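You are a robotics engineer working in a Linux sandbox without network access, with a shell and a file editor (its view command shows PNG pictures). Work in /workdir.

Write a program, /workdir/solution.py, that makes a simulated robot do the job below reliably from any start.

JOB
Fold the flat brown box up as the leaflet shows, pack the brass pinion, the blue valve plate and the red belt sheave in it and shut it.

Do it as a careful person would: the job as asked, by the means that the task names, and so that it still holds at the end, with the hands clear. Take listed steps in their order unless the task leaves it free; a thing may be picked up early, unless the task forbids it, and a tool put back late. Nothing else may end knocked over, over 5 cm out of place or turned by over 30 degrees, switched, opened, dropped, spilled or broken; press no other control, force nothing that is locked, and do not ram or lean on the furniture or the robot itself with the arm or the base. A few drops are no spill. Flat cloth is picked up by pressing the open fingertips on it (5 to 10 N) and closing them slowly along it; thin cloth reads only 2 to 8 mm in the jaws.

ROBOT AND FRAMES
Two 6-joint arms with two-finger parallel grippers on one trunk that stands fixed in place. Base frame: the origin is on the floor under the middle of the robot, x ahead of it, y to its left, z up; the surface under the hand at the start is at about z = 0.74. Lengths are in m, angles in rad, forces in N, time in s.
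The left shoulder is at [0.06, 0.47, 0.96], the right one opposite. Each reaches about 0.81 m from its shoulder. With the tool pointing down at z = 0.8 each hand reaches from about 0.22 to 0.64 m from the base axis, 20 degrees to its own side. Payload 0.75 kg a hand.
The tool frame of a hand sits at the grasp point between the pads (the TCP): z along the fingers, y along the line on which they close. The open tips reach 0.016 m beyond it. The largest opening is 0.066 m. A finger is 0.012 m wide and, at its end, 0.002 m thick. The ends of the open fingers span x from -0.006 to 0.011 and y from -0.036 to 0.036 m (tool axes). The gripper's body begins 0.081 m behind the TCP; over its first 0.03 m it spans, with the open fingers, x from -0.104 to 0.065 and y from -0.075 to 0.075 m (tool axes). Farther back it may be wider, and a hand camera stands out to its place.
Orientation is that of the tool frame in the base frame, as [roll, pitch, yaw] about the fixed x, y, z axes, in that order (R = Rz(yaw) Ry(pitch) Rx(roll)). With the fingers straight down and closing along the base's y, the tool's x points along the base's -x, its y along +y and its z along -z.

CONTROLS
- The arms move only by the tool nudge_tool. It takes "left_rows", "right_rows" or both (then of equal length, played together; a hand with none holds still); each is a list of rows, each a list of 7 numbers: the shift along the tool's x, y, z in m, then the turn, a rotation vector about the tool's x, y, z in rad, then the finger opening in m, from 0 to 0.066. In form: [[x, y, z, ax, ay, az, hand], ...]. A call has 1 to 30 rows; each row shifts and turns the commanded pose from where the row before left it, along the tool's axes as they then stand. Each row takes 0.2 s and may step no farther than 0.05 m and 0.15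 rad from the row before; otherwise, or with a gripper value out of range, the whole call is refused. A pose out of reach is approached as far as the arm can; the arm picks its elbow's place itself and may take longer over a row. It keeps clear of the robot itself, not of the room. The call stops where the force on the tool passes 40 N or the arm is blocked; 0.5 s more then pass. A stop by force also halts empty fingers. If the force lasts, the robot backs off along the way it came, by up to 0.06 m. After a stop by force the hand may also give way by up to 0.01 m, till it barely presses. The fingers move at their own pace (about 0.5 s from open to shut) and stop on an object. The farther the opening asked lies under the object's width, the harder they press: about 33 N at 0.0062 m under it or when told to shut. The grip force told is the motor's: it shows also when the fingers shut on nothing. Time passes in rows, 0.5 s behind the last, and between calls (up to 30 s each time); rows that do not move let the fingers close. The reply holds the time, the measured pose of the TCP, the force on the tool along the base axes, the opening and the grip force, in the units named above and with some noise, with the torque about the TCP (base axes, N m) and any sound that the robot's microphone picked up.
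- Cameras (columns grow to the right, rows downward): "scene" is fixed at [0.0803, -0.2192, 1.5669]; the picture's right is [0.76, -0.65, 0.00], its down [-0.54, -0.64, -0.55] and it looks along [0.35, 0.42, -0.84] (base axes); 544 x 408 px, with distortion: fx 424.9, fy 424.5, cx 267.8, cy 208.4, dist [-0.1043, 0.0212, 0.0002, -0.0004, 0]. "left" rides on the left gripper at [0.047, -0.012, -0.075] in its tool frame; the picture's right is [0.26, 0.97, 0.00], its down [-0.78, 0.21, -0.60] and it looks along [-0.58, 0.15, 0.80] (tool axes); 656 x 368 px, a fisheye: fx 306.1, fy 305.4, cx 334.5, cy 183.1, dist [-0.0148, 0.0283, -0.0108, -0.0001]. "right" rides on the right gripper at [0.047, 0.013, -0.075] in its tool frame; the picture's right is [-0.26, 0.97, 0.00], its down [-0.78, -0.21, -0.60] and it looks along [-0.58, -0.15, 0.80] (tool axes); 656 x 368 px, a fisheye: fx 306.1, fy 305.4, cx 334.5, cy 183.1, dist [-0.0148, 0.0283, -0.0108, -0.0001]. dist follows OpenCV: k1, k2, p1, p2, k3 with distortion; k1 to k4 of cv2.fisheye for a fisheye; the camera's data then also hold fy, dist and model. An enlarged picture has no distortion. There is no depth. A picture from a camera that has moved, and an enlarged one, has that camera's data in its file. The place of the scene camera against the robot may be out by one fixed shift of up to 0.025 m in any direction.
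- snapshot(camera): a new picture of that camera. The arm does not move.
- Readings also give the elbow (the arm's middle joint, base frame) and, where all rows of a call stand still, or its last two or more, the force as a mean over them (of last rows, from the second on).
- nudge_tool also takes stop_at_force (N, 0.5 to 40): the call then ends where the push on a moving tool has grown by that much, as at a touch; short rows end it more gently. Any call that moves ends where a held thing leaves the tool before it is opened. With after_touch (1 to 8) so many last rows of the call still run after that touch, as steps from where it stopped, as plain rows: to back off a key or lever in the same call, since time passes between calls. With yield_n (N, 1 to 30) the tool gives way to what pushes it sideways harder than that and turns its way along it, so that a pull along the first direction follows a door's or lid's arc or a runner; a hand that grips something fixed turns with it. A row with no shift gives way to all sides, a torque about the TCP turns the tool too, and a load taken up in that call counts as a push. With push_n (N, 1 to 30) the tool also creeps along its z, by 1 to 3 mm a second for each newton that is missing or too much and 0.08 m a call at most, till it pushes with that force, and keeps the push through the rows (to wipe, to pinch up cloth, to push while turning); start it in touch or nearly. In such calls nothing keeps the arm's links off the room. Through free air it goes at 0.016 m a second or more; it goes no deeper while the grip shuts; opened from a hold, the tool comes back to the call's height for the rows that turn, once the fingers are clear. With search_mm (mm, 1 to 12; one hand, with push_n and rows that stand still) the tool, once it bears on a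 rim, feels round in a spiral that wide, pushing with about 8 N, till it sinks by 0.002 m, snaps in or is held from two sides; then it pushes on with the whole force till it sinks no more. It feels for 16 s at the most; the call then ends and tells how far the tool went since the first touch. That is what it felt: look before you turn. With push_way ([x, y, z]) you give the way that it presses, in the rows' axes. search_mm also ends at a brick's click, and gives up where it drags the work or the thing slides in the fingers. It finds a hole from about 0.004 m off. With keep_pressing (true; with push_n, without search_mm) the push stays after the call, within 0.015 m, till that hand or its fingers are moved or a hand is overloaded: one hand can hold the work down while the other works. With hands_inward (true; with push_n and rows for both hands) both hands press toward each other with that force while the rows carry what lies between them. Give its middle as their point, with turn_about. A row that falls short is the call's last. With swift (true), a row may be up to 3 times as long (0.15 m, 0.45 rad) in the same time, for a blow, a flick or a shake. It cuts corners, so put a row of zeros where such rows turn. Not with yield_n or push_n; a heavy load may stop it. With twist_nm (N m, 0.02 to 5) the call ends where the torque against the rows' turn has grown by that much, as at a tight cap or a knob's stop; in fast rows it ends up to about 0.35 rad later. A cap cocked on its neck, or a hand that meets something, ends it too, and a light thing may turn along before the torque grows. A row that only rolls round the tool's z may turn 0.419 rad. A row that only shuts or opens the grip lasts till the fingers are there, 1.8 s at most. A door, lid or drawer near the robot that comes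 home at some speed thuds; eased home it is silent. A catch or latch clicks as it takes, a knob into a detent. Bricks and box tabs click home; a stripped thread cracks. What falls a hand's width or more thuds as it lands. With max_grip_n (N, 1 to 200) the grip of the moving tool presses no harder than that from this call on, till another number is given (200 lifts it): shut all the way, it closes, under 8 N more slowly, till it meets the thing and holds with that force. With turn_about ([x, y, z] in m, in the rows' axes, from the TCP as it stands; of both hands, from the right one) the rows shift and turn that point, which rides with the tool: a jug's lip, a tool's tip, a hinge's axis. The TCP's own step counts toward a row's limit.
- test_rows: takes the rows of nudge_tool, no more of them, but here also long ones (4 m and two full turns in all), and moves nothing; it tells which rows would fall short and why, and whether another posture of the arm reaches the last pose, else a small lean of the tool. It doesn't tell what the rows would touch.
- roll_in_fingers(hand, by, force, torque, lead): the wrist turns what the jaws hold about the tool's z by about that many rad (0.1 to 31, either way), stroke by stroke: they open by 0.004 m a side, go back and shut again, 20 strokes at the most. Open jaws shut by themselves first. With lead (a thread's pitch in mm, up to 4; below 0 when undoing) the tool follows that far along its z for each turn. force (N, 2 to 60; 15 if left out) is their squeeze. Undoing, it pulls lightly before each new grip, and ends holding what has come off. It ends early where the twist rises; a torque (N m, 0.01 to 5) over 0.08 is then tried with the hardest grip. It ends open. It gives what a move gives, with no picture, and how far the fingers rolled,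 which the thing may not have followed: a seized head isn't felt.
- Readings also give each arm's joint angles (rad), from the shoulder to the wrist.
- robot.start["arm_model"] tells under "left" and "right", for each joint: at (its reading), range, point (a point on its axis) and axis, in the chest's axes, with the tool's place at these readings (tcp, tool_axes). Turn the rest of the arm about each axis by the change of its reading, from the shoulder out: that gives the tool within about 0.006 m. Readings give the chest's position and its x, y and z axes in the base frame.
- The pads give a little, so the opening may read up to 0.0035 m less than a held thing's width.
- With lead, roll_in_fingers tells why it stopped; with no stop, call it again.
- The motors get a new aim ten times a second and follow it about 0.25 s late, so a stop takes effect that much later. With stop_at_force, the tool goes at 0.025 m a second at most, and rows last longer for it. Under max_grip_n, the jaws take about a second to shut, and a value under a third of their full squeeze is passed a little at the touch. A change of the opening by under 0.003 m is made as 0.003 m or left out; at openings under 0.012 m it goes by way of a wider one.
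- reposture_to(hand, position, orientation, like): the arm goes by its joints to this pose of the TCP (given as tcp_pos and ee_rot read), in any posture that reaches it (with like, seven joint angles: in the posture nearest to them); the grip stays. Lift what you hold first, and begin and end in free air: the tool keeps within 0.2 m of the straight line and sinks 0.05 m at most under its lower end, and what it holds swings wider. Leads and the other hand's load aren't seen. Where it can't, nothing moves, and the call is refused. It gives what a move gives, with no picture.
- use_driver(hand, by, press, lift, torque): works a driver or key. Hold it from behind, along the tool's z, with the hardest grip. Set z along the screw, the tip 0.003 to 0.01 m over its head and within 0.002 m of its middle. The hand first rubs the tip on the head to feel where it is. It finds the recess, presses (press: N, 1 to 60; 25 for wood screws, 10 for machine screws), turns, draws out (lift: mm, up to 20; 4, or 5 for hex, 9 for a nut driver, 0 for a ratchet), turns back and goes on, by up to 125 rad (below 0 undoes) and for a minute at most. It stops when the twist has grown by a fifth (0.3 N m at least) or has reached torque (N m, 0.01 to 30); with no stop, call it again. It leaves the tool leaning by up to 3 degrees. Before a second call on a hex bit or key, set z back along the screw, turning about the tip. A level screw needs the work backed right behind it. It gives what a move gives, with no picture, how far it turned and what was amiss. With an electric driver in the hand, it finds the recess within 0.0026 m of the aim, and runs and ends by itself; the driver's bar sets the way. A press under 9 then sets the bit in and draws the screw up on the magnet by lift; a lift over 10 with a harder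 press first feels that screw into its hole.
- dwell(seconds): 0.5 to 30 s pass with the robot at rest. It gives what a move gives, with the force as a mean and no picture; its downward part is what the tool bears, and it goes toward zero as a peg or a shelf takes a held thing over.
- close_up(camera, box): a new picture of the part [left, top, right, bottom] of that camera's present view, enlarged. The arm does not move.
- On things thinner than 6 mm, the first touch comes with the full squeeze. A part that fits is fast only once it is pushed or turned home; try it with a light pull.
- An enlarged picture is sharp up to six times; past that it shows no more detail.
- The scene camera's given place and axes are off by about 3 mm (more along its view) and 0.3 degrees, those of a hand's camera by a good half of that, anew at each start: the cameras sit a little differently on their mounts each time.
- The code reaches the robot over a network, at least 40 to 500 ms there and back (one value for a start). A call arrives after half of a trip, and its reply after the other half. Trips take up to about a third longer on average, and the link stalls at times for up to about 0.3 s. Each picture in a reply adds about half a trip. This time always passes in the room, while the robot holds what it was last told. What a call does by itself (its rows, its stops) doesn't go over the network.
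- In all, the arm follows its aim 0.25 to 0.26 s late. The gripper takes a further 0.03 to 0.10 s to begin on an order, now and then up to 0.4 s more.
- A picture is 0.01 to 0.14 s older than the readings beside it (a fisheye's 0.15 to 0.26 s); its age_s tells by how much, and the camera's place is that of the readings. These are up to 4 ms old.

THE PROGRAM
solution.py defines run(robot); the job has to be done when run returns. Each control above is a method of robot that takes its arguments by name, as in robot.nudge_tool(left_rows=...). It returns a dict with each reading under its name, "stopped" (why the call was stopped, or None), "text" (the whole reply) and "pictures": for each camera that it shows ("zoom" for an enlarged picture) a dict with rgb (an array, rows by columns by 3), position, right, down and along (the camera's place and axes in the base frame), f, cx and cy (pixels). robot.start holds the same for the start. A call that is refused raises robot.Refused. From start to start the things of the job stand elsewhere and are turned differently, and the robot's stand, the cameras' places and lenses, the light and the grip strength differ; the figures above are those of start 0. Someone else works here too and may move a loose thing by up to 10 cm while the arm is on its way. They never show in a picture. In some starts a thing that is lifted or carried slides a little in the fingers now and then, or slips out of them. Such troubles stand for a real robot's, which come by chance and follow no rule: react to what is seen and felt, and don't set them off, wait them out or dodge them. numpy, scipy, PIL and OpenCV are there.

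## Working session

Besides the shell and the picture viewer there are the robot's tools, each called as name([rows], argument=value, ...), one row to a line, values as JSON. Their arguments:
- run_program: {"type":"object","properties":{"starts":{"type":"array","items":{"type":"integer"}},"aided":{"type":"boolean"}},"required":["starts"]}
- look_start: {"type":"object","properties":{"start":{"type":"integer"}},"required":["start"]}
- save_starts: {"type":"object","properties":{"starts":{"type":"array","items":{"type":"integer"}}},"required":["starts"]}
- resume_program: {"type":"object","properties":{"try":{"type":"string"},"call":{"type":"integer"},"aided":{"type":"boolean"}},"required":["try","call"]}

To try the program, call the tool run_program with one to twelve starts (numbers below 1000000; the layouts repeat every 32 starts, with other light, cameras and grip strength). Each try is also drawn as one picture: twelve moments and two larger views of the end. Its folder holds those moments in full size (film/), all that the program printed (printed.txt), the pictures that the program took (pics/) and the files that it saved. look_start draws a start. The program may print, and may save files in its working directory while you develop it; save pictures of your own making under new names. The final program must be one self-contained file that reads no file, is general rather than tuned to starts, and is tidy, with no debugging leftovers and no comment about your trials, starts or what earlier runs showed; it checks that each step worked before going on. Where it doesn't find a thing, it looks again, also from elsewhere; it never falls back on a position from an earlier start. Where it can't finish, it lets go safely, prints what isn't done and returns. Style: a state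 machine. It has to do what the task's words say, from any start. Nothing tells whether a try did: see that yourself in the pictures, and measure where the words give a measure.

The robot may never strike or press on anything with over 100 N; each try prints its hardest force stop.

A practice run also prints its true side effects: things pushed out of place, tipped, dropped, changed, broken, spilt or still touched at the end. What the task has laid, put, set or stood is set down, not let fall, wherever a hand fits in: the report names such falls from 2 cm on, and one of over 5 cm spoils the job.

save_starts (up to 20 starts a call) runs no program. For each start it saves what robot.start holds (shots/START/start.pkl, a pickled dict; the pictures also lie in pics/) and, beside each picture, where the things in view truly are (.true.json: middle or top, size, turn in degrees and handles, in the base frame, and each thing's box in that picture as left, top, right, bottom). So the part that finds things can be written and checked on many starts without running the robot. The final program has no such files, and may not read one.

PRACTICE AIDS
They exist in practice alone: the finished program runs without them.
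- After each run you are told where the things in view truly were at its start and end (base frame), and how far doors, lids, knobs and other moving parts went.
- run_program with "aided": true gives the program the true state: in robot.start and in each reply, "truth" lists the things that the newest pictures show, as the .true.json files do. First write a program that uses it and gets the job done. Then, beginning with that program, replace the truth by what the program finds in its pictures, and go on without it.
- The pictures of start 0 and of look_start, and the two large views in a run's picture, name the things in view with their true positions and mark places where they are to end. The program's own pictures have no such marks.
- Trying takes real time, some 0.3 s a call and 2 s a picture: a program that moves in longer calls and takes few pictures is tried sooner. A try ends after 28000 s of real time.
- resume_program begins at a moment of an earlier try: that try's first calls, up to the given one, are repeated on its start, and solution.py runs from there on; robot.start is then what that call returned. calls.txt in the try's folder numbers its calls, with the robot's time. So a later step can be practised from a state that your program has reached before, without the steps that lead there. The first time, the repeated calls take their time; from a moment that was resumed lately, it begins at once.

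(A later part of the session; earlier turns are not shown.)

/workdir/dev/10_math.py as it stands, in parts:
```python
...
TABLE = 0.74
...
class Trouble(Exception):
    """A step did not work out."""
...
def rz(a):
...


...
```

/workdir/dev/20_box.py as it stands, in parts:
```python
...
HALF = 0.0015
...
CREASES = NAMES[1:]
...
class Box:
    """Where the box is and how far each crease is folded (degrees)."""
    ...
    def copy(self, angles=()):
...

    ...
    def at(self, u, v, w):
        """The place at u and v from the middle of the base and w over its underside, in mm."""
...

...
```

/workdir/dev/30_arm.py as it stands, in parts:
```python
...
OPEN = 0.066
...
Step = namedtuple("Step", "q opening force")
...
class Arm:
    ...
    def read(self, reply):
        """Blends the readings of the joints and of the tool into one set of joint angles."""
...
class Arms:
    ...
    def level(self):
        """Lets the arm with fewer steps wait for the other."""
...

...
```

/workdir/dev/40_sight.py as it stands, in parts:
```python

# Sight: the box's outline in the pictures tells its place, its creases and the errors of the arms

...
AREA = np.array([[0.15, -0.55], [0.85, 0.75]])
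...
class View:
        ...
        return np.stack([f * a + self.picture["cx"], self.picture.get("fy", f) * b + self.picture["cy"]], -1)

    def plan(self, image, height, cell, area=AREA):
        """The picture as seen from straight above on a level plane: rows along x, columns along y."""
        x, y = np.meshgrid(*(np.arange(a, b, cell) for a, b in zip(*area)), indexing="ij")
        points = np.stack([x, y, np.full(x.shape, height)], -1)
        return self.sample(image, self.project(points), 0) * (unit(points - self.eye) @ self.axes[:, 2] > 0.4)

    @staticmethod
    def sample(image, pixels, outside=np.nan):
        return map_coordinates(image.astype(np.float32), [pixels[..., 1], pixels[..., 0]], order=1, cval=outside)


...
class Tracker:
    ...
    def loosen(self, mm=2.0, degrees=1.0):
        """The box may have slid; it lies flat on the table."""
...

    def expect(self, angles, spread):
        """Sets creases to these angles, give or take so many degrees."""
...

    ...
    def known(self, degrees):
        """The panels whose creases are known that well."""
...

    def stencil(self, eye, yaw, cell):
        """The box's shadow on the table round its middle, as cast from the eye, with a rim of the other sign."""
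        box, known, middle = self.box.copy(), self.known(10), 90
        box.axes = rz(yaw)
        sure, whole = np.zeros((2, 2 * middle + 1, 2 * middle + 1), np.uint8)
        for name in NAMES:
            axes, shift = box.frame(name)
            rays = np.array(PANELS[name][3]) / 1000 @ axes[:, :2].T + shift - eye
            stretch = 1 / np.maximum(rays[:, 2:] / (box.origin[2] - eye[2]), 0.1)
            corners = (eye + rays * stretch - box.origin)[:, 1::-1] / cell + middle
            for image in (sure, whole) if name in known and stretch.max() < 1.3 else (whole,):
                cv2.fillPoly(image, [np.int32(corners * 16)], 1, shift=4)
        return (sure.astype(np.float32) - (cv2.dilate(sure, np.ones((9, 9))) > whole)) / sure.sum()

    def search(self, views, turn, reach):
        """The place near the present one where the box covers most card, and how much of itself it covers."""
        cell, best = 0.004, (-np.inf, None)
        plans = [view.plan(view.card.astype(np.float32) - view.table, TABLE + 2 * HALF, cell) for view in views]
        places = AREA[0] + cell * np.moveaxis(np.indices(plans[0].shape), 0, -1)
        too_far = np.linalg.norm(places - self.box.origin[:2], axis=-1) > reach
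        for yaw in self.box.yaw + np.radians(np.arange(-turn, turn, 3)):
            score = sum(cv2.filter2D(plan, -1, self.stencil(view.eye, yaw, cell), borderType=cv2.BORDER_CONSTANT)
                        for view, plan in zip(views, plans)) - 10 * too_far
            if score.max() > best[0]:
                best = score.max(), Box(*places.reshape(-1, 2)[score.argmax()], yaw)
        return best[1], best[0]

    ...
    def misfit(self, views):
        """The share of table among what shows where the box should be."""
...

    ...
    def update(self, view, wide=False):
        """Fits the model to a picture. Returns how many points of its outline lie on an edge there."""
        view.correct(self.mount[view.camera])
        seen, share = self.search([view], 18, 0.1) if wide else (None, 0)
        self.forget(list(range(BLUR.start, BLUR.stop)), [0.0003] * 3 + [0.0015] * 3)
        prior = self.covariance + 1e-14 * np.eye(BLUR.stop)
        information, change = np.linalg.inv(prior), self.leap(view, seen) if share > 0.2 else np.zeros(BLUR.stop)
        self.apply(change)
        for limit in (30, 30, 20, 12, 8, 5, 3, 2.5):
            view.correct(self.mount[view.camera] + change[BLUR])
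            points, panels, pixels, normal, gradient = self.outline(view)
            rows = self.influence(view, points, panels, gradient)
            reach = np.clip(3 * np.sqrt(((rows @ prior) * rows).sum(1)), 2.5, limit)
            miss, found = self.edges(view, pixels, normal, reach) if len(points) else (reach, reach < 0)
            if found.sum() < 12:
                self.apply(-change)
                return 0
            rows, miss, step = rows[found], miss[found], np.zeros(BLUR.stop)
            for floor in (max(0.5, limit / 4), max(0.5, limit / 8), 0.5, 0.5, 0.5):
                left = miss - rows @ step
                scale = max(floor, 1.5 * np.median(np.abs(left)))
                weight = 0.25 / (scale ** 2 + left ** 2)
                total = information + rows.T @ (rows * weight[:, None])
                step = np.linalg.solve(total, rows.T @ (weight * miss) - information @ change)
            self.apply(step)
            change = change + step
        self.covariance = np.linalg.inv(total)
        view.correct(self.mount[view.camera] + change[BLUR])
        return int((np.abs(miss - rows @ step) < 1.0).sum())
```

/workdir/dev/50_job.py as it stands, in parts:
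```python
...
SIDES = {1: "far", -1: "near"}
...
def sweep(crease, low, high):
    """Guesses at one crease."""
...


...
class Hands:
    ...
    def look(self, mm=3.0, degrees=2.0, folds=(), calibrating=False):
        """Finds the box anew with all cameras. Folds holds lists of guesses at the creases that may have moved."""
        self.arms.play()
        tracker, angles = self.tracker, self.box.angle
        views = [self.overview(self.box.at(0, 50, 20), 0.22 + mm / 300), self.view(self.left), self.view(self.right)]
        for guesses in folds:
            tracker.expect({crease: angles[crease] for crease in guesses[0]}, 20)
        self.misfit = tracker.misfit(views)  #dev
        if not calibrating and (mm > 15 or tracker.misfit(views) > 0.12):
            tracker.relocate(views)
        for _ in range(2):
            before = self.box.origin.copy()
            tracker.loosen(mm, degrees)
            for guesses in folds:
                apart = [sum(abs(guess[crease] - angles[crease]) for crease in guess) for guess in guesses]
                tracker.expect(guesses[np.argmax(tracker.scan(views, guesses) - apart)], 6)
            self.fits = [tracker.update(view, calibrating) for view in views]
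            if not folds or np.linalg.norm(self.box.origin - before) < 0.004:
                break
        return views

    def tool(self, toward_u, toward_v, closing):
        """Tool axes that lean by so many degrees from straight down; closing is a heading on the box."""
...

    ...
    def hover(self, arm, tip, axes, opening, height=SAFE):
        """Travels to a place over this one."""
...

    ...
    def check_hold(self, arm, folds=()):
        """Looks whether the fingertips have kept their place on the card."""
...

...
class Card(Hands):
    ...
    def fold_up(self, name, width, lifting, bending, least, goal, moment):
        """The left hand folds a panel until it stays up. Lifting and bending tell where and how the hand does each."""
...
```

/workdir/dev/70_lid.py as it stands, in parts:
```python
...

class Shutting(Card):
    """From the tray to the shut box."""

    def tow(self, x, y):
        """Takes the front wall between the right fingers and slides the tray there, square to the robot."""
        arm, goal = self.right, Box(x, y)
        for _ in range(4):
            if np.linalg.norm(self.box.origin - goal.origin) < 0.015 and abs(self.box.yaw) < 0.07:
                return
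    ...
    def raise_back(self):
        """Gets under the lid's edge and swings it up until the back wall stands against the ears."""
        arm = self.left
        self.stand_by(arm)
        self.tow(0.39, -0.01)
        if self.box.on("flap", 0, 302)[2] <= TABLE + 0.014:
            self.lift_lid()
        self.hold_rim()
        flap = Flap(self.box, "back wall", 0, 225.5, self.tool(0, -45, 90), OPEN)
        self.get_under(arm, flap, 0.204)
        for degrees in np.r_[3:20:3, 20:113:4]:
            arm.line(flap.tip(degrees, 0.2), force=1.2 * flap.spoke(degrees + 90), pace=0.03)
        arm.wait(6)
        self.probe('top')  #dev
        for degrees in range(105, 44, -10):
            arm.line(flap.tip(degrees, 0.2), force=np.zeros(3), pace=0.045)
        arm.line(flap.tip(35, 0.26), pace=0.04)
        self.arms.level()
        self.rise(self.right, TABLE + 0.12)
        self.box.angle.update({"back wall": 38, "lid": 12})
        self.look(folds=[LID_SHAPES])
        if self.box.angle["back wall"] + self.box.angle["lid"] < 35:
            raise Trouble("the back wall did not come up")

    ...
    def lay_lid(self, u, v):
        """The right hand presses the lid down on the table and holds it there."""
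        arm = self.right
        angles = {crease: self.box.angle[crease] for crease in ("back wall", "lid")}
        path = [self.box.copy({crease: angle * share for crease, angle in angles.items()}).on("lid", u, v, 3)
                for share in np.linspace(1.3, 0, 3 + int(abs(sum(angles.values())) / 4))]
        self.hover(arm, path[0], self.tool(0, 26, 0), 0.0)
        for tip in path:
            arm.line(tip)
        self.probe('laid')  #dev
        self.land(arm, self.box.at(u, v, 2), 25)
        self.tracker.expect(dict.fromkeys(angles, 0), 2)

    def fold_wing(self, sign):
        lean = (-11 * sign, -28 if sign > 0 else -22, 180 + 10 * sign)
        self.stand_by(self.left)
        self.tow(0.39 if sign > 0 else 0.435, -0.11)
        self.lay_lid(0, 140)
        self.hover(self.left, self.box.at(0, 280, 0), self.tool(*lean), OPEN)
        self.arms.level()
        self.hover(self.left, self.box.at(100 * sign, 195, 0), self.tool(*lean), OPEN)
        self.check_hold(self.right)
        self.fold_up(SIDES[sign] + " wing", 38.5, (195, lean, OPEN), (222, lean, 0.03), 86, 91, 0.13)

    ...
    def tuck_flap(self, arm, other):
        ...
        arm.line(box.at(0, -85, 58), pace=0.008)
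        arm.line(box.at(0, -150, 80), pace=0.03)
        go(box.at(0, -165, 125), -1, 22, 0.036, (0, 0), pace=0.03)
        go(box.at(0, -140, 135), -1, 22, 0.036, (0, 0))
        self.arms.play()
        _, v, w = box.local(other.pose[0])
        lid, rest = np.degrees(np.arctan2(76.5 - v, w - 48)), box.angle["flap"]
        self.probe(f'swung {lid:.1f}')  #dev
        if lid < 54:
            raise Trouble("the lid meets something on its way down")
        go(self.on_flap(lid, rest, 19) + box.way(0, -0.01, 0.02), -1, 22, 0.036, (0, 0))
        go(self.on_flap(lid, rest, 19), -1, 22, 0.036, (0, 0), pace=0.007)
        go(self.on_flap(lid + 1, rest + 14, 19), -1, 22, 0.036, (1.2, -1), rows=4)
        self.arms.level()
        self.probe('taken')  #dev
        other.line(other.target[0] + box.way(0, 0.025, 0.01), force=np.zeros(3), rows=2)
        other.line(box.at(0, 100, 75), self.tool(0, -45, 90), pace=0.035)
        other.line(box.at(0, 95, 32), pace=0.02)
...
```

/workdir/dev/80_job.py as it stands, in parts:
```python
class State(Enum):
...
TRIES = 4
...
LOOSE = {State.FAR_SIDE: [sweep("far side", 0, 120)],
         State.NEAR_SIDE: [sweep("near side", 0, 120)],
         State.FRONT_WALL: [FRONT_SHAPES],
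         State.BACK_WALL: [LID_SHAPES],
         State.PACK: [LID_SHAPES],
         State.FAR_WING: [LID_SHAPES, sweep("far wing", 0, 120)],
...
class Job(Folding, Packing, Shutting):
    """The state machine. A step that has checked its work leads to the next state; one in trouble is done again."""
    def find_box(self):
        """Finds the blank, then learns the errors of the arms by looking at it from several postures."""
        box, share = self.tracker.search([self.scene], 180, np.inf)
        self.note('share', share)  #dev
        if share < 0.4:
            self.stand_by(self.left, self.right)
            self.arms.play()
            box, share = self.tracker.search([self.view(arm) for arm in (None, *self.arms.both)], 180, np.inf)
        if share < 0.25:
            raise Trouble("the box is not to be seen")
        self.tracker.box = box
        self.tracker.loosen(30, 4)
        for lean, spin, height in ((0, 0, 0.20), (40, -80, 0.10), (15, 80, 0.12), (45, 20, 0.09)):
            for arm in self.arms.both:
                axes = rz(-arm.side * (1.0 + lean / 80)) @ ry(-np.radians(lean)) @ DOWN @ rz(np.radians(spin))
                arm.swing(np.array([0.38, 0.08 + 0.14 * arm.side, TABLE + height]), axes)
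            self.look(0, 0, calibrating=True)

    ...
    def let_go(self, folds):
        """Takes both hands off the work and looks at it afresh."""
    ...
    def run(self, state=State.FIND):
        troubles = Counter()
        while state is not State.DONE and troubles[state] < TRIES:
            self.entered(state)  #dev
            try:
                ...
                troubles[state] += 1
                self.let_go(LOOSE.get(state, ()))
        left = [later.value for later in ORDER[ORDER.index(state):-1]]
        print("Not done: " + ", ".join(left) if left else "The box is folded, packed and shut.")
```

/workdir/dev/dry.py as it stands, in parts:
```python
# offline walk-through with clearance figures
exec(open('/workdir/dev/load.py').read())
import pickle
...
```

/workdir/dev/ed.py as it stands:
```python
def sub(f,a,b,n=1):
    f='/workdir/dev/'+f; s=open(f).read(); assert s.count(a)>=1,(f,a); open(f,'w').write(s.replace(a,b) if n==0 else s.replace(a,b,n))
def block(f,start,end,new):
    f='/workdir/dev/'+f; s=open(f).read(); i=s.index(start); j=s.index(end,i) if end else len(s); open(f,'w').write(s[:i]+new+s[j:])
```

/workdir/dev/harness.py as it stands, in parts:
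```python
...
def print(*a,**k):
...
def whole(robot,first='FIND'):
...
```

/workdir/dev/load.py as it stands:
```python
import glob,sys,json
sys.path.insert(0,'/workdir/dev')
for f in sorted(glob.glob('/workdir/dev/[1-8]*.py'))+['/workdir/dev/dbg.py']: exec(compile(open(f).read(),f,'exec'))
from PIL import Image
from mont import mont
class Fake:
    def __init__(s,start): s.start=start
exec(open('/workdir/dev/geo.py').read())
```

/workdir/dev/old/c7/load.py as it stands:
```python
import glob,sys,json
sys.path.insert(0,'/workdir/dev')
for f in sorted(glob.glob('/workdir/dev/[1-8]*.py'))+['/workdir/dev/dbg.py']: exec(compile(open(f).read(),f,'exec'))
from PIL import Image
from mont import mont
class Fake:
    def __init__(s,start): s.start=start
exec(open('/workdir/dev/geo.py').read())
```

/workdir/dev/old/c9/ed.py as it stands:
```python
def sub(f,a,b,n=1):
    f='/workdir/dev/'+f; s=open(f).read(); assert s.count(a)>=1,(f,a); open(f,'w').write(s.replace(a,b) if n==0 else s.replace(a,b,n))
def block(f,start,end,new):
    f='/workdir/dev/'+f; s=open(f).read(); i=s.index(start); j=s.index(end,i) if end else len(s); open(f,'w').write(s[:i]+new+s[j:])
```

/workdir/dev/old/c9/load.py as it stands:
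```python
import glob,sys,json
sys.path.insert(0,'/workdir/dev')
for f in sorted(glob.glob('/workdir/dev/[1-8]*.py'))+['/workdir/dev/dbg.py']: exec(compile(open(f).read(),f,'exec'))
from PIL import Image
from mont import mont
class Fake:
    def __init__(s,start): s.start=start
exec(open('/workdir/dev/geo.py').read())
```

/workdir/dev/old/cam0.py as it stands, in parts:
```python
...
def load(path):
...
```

View /tmp/m.png

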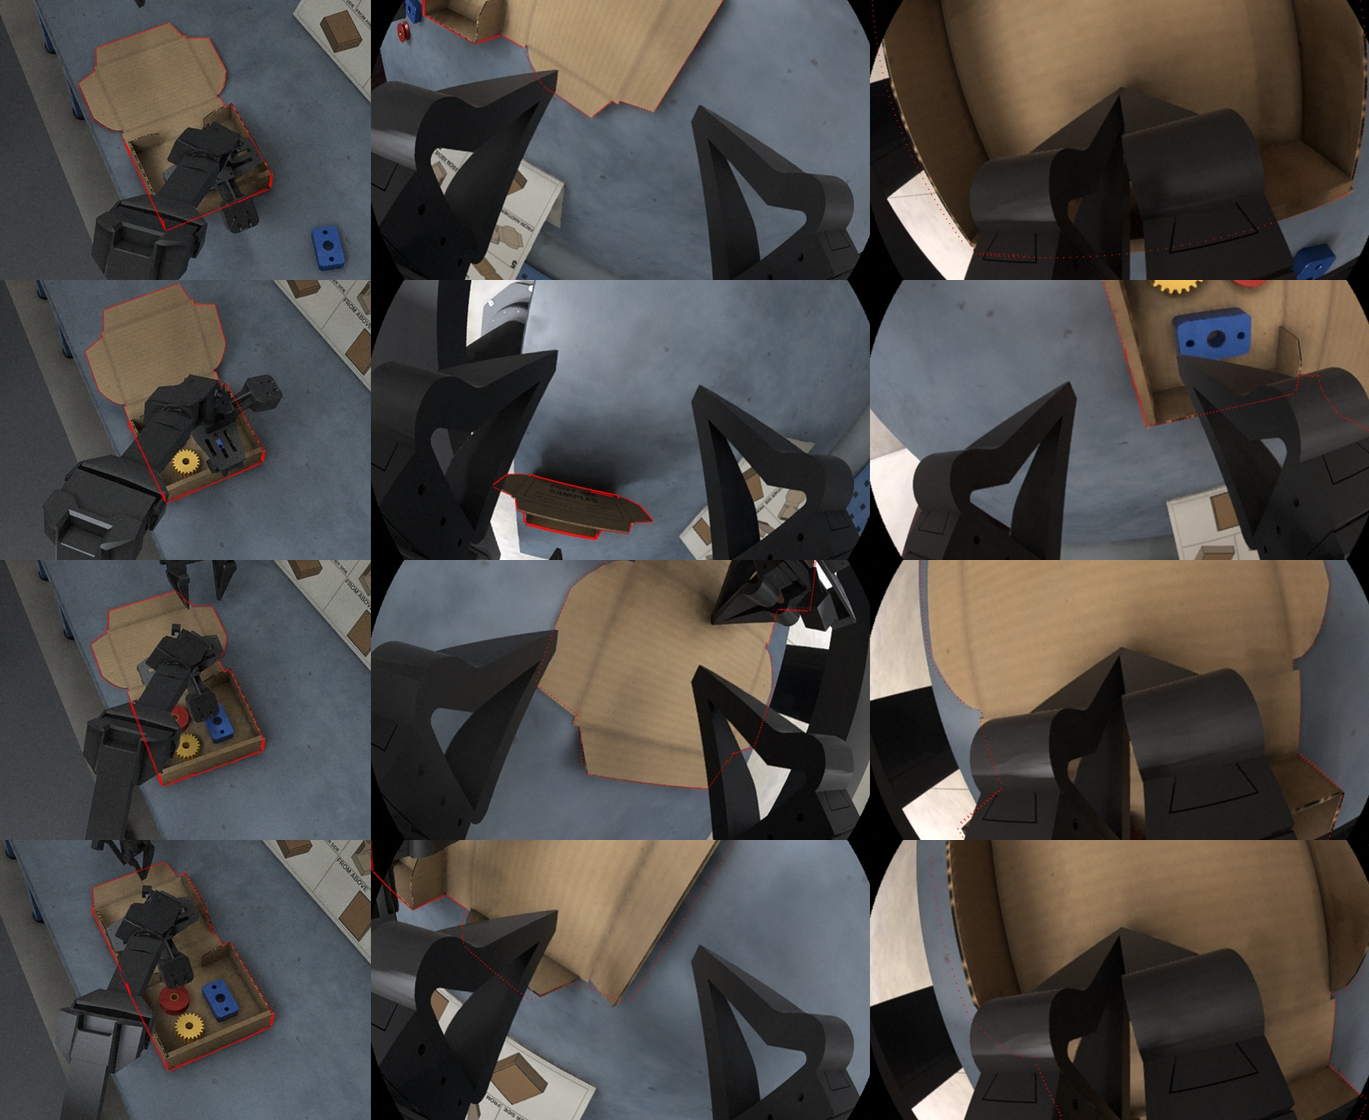

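```bash
cd /workdir && python3 - <<'E'
exec(open('dev/ed.py').read())
f='40_sight.py'
sub(f,'''    def stencil(self, eye, yaw, cell):''','''    def stencil(self, box, eye, cell):''')
sub(f,'''        box, known, middle = self.box.copy(), self.known(10), 90
        box.axes = rz(yaw)
''','''        known, middle = self.known(10), 90
''')
sub(f,'''        return (sure.astype(np.float32) - (cv2.dilate(sure, np.ones((9, 9))) > whole)) / sure.sum()''','''        return sure.astype(np.float32) - (cv2.dilate(sure, np.ones((9, 9))) > whole)''')
block(f,'''    def search(self, views, turn, reach):''','''    @staticmethod
    def cover(''','''    def search(self, views, turn, reach, shape=()):
        """The place near the present one where the box covers most card, and how many square m of it."""
        cell, best, box = 0.004, (-np.inf, None), self.box.copy(shape)
        plans = [view.plan(view.card.astype(np.float32) - view.table, TABLE + 2 * HALF, cell) for view in views]
        places = AREA[0] + cell * np.moveaxis(np.indices(plans[0].shape), 0, -1)
        too_far = np.linalg.norm(places - self.box.origin[:2], axis=-1) > reach
        for yaw in self.box.yaw + np.radians(np.arange(-turn, turn, 3)):
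            box.axes = rz(yaw)
            score = sum(cv2.filter2D(plan, -1, self.stencil(box, view.eye, cell), borderType=cv2.BORDER_CONSTANT)
                        for view, plan in zip(views, plans)) * cell ** 2 - too_far
            if score.max() > best[0]:
                best = score.max(), Box(*places.reshape(-1, 2)[score.argmax()], yaw)
        return best[1], best[0]

    def relocate(self, views, guesses):
        """Searches for the box in its present shape and in a sample of the guesses at it."""
        shapes = [{}] + guesses[::max(1, len(guesses) // 9)]
        seen, area = max((self.search(views, 45, 0.16, shape) for shape in shapes), key=lambda match: match[1])
        if area < 0.012:
            raise Trouble("the box is out of sight")
        self.box.origin, self.box.axes = seen.origin, seen.axes
        self.loosen(12, 4)

''')
sub(f,'seen, share = self.search([view], 18, 0.1)','seen, area = self.search([view], 18, 0.1)')
sub(f,'if share > 0.2 else','if area > 0.023 else')
f='50_job.py'
sub(f,'for crease in guesses[0]}, 20)','for crease in guesses[0]}, 6)')
sub(f,'tracker.relocate(views)','tracker.relocate(views, folds[0] if folds else [])')
f='80_job.py'
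sub(f,'box, share =','box, area =',0)
sub(f,"self.note('share', share)","self.note('area', area)")
sub(f,'share < 0.4','area < 0.046')
sub(f,'share < 0.25','area < 0.029')
f='70_lid.py'
sub(f,'''        self.hover(self.left, self.box.at(0, 280, 0), self.tool(*lean), OPEN)
        self.arms.level()
''','''        self.arms.level()
        self.hover(self.left, self.box.at(0, 280, 0), self.tool(*lean), OPEN)
''')
sub(f,'dict.fromkeys(angles, 0), 2)','dict.fromkeys(angles, 0), 0.5)')
sub(f,'''        lean = (-11 * sign, -28 if sign > 0 else -22, 180 + 10 * sign)
''','''        wing, lean = SIDES[sign] + " wing", (-11 * sign, -28 if sign > 0 else -22, 180 + 10 * sign)
''')
sub(f,'''        self.check_hold(self.right)
        self.fold_up(SIDES[sign] + " wing", 38.5, (195, lean, OPEN), (222, lean, 0.03), 86, 91, 0.13)''','''        self.check_hold(self.right, [sweep(wing, 0, 120)] if self.box.angle[wing] > 5 else ())
        self.fold_up(wing, 38.5, (195, lean, OPEN), (222, lean, 0.03), 90.5, 95, 0.14)''')
sub(f,'''        if lid < 54:
            raise Trouble("the lid meets something on its way down")''','''        if lid < 58:
            raise WingsCatch("the lid meets something on its way down")''')
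sub(f,'''class Shutting(Card):''','''class WingsCatch(Trouble):
    pass


class Shutting(Card):''')
f='80_job.py'
sub(f,'''                self.let_go(LOOSE.get(state, ()))
''','''                self.let_go(LOOSE.get(state, ()))
                if isinstance(trouble, WingsCatch) and troubles[state] < TRIES:
                    state = State.FAR_WING
''')
E
ls runs/084_start4/pics | grep -E "^2(79|80|81)"; python3 -c "
import json,glob
for f in sorted(glob.glob('/workdir/runs/084_start4/pics/*.json'))[-3:]: print(f, list(json.load(open(f))))"; ls runs/084_start4/pics | wc -l
```

```text
281_zoom.json
281_zoom.png
/workdir/runs/084_start4/pics/330_zoom.json ['position', 'right', 'down', 'along', 'f', 'cx', 'cy', 'age_s']
/workdir/runs/084_start4/pics/331_left.json ['position', 'right', 'down', 'along', 'f', 'cx', 'cy', 'fy', 'dist', 'model', 'age_s']
/workdir/runs/084_start4/pics/332_right.json ['position', 'right', 'down', 'along', 'f', 'cx', 'cy', 'fy', 'dist', 'model', 'age_s']
356
```

```bash
cd /workdir && cat > dev/relook.py <<'E'
# replay a look offline: job,pics=relook(run, call, state pkl name)
exec(open('/workdir/dev/load.py').read())
import pickle,os
def relook(run,call,state=None):
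    d=f'/workdir/runs/{run}/'; looks=sorted(glob.glob(d+'d_*.jpg')); k=looks.index(d+f'd_{call:03d}.jpg')
    files=sorted(f for f in glob.glob(d+'pics/*.png')); z=[i for i,f in enumerate(files) if 'zoom' in f][k]
    def pic(f): return {**json.load(open(f[:-4]+'.json')),'rgb':np.array(Image.open(f).convert('RGB'))}
    P={f.split('_')[-1][:-4]:pic(f) for f in files[z:z+3]}
    S=pickle.load(open(glob.glob(d+f'state_{state or call}_*.pkl')[0],'rb'))
    class R:
        start={**S['arms']['reply'],'pictures':{'scene':{**S['scene'],'rgb':np.zeros((408,544,3),np.uint8)}}}
        def snapshot(s,camera): return {'pictures':P}
        def close_up(s,camera,box): return {'pictures':P}
    job=Job(R())
    for k,o in dict(arms=job.arms,left=job.left,right=job.right,tracker=job.tracker,box=job.box).items(): o.__dict__.update(S[k])
    for a in job.arms.both: a.done=Step(*a.done)
    return job
E
cat > /tmp/t.py <<'E'
exec(open('/workdir/dev/relook.py').read())
import time
for run,call,truth,ang,st in [('084_start4',281,(0.423,-0.103,1),(0,0,35),State.FLAP),('084_start6',321,(0.433,-0.111,-1),(0,0,6),State.FLAP),('082_start0',293,(0.406,-0.069,6),(87,92,87),State.SHUT),('082_start0',275,(0.381,0.037,8),(87,92,87),State.SHUT),('082_start4',291,(0.417,-0.118,7),(87,92,87),State.SHUT),('082_start8',250,(0.407,-0.135,8),(0,0,0),State.NEAR_WING),('084_start1',336,(0.402,-0.035,-9),(4,4,54),State.SHUT)]:
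  for off in ((0,0,0),(0.04,0.08,15),(-0.03,-0.09,-10)):
    j=relook(run,call); b=Box(truth[0]+off[0],truth[1]+off[1],np.radians(truth[2]+off[2])); j.box.origin,j.box.axes=b.origin,b.axes
    j.tracker.expect(dict(zip(('back wall','lid','flap'),ang)),1); t=time.time(); j.look(20,5,LOOSE[st])
    print(run,call,off,np.round((j.box.origin[:2]-truth[:2])*1000),round(np.degrees(j.box.yaw)-truth[2]),[round(j.box.angle[c]) for c in CREASES[9:]],round(time.time()-t))
E
python3 /tmp/t.py
```

```text
084_start4 281 (0, 0, 0) [ 5. -3.] -1 [4, 4, 91, 90, 38] 9
084_start4 281 (0.04, 0.08, 15) [ 5. -3.] -1 [4, 3, 91, 90, 39] 11
084_start4 281 (-0.03, -0.09, -10) [ 5. -3.] -1 [5, 3, 91, 90, 39] 10
084_start6 321 (0, 0, 0) [1. 2.] 0 [1, 9, 94, 102, 16] 9
084_start6 321 (0.04, 0.08, 15) [1. 4.] 0 [5, 3, 94, 102, 41] 11
084_start6 321 (-0.03, -0.09, -10) [1. 3.] 0 [5, 2, 94, 102, 41] 11
082_start0 293 (0, 0, 0) [ 3. -1.] 0 [12, 47, 95, 89, 82] 12
082_start0 293 (0.04, 0.08, 15) [ 3. -2.] 0 [11, 47, 94, 89, 81] 11
082_start0 293 (-0.03, -0.09, -10) [ 3. -2.] 0 [11, 47, 94, 89, 81] 11
082_start0 275 (0, 0, 0) [ 3. -2.] 0 [48, 53, 95, 90, 49] 10
082_start0 275 (0.04, 0.08, 15) [ 3. -2.] 0 [48, 53, 95, 90, 49] 10
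082_start0 275 (-0.03, -0.09, -10) [ 3. -2.] 0 [48, 53, 95, 90, 49] 10
082_start4 291 (0, 0, 0) [ 4. -3.] 0 [23, 46, 94, 89, 89] 8
082_start4 291 (0.04, 0.08, 15) [ 4. -4.] 0 [23, 47, 94, 89, 89] 8
082_start4 291 (-0.03, -0.09, -10) [ 4. -4.] 0 [23, 47, 94, 89, 89] 10
082_start8 250 (0, 0, 0) [3. 1.] 0 [3, 3, 93, 11, 0] 10
082_start8 250 (0.04, 0.08, 15) [3. 1.] 0 [4, 3, 93, 11, 0] 10
082_start8 250 (-0.03, -0.09, -10) [3. 1.] 0 [4, 3, 93, 11, 0] 11
084_start1 336 (0, 0, 0) [ -2. -11.] -1 [38, 35, 87, 89, 64] 11
084_start1 336 (0.04, 0.08, 15) [-0. -5.] -1 [49, 24, 87, 89, 82] 7
084_start1 336 (-0.03, -0.09, -10) [-0. -5.] -1 [48, 25, 87, 89, 81] 8
```

```bash
cd /workdir && python3 - <<'E'
exec(open('dev/ed.py').read())
f='50_job.py'
sub(f,'''        if not calibrating and (mm > 15 or tracker.misfit(views) > 0.12):
''','''        lost = not calibrating and (mm > 15 or tracker.misfit(views) > 0.12)
        if lost:
''')
sub(f,'''            if not folds or np.linalg.norm(self.box.origin - before) < 0.004:''','''            if not folds or (not lost and np.linalg.norm(self.box.origin - before) < 0.004):''')
E
dev/mk <<'E'
PROBE=['peak','rolled','top','in']
def run(robot): whole(robot)
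E
grep -B3 -A12 "Carrying" runs/084_start3/log.txt | cut -c1-200
```

```text
  seen 33 brass [0.322, -0.23] 0.90[-8 -3] 0.78[-3 -6] | blue [0.344, -0.115] 0.47 0.78[-4 -3]1 | red [0.568, -0.132] 0.87[-8 -2] 0.00
  seen 36 brass [0.322, -0.23] 0.41 0.77[-3 -7] | blue [0.344, -0.115] 0.00 0.77[-4 -3]1 | red [0.568, -0.132] 0.89[-5  2] 0.00
   shut  | r [45 -304  1] e[-2 1 -5] F[3 1 3] g49.3
!! Carrying the red belt sheave: a move was cut short: stopped in row 6 (right hand): the held thing left the tool; the commanded pose is now the measured one
  seen 41 brass [0.322, -0.23] 0.00 0.77[-3 -6] | blue [0.344, -0.115] 0.00 0.76[-4 -3]1 | red [0.566, -0.149] 0.58[-7  1] 0.00
  seen 44 brass [0.322, -0.23] 0.39 0.76[-3 -6] | blue [0.344, -0.115] 0.00 0.76[-4 -3]1 | red [0.566, -0.149] 0.89[-4  2] 0.00
   shut  | r [40 -322  2] e[-2 -1 -4] F[-5 -2 2] g49.3
   set  | r [23 -405  2] e[-1 -2 -4] F[4 2 5] g49.3
  seen 49 brass [0.322, -0.23] 0.07 0.77[-3 -6] | blue [0.344, -0.115] 0.00 0.77[-4 -3]1 | red [0.564, -0.233] 0.89[-7  0] 0.00
  seen 52 brass [0.322, -0.23] 0.15 0.78[-3 -6] | blue [0.344, -0.115] 0.81[-6 -1]1 0.78[-4 -3]1 | red [0.564, -0.233] 0.00 0.00
   shut  | r [-172 -249  4] e[1 -1 -2] F[-1 0 3] g39.8
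   set  | r [-115 -379  4] e[-1 -2 -2] F[-2 -2 4] g39.8
  seen 57 brass [0.322, -0.23] 0.44 0.76[-3 -6] | blue [0.423, -0.233] 0.86[-7 -1]1 0.78[-3 -3]-5 | red [0.564, -0.233] 0.89[-8 -1] 0.00
## call 57 PLACE real 200
look 62 [433, 100, 85] m0.05 t=105 d[-7  2]-0 @[0.47, 0.16]11
look 67 [385, 108, 105] m0.02 t=111 d[-6  2]1 @[0.398, 0.091]0
```

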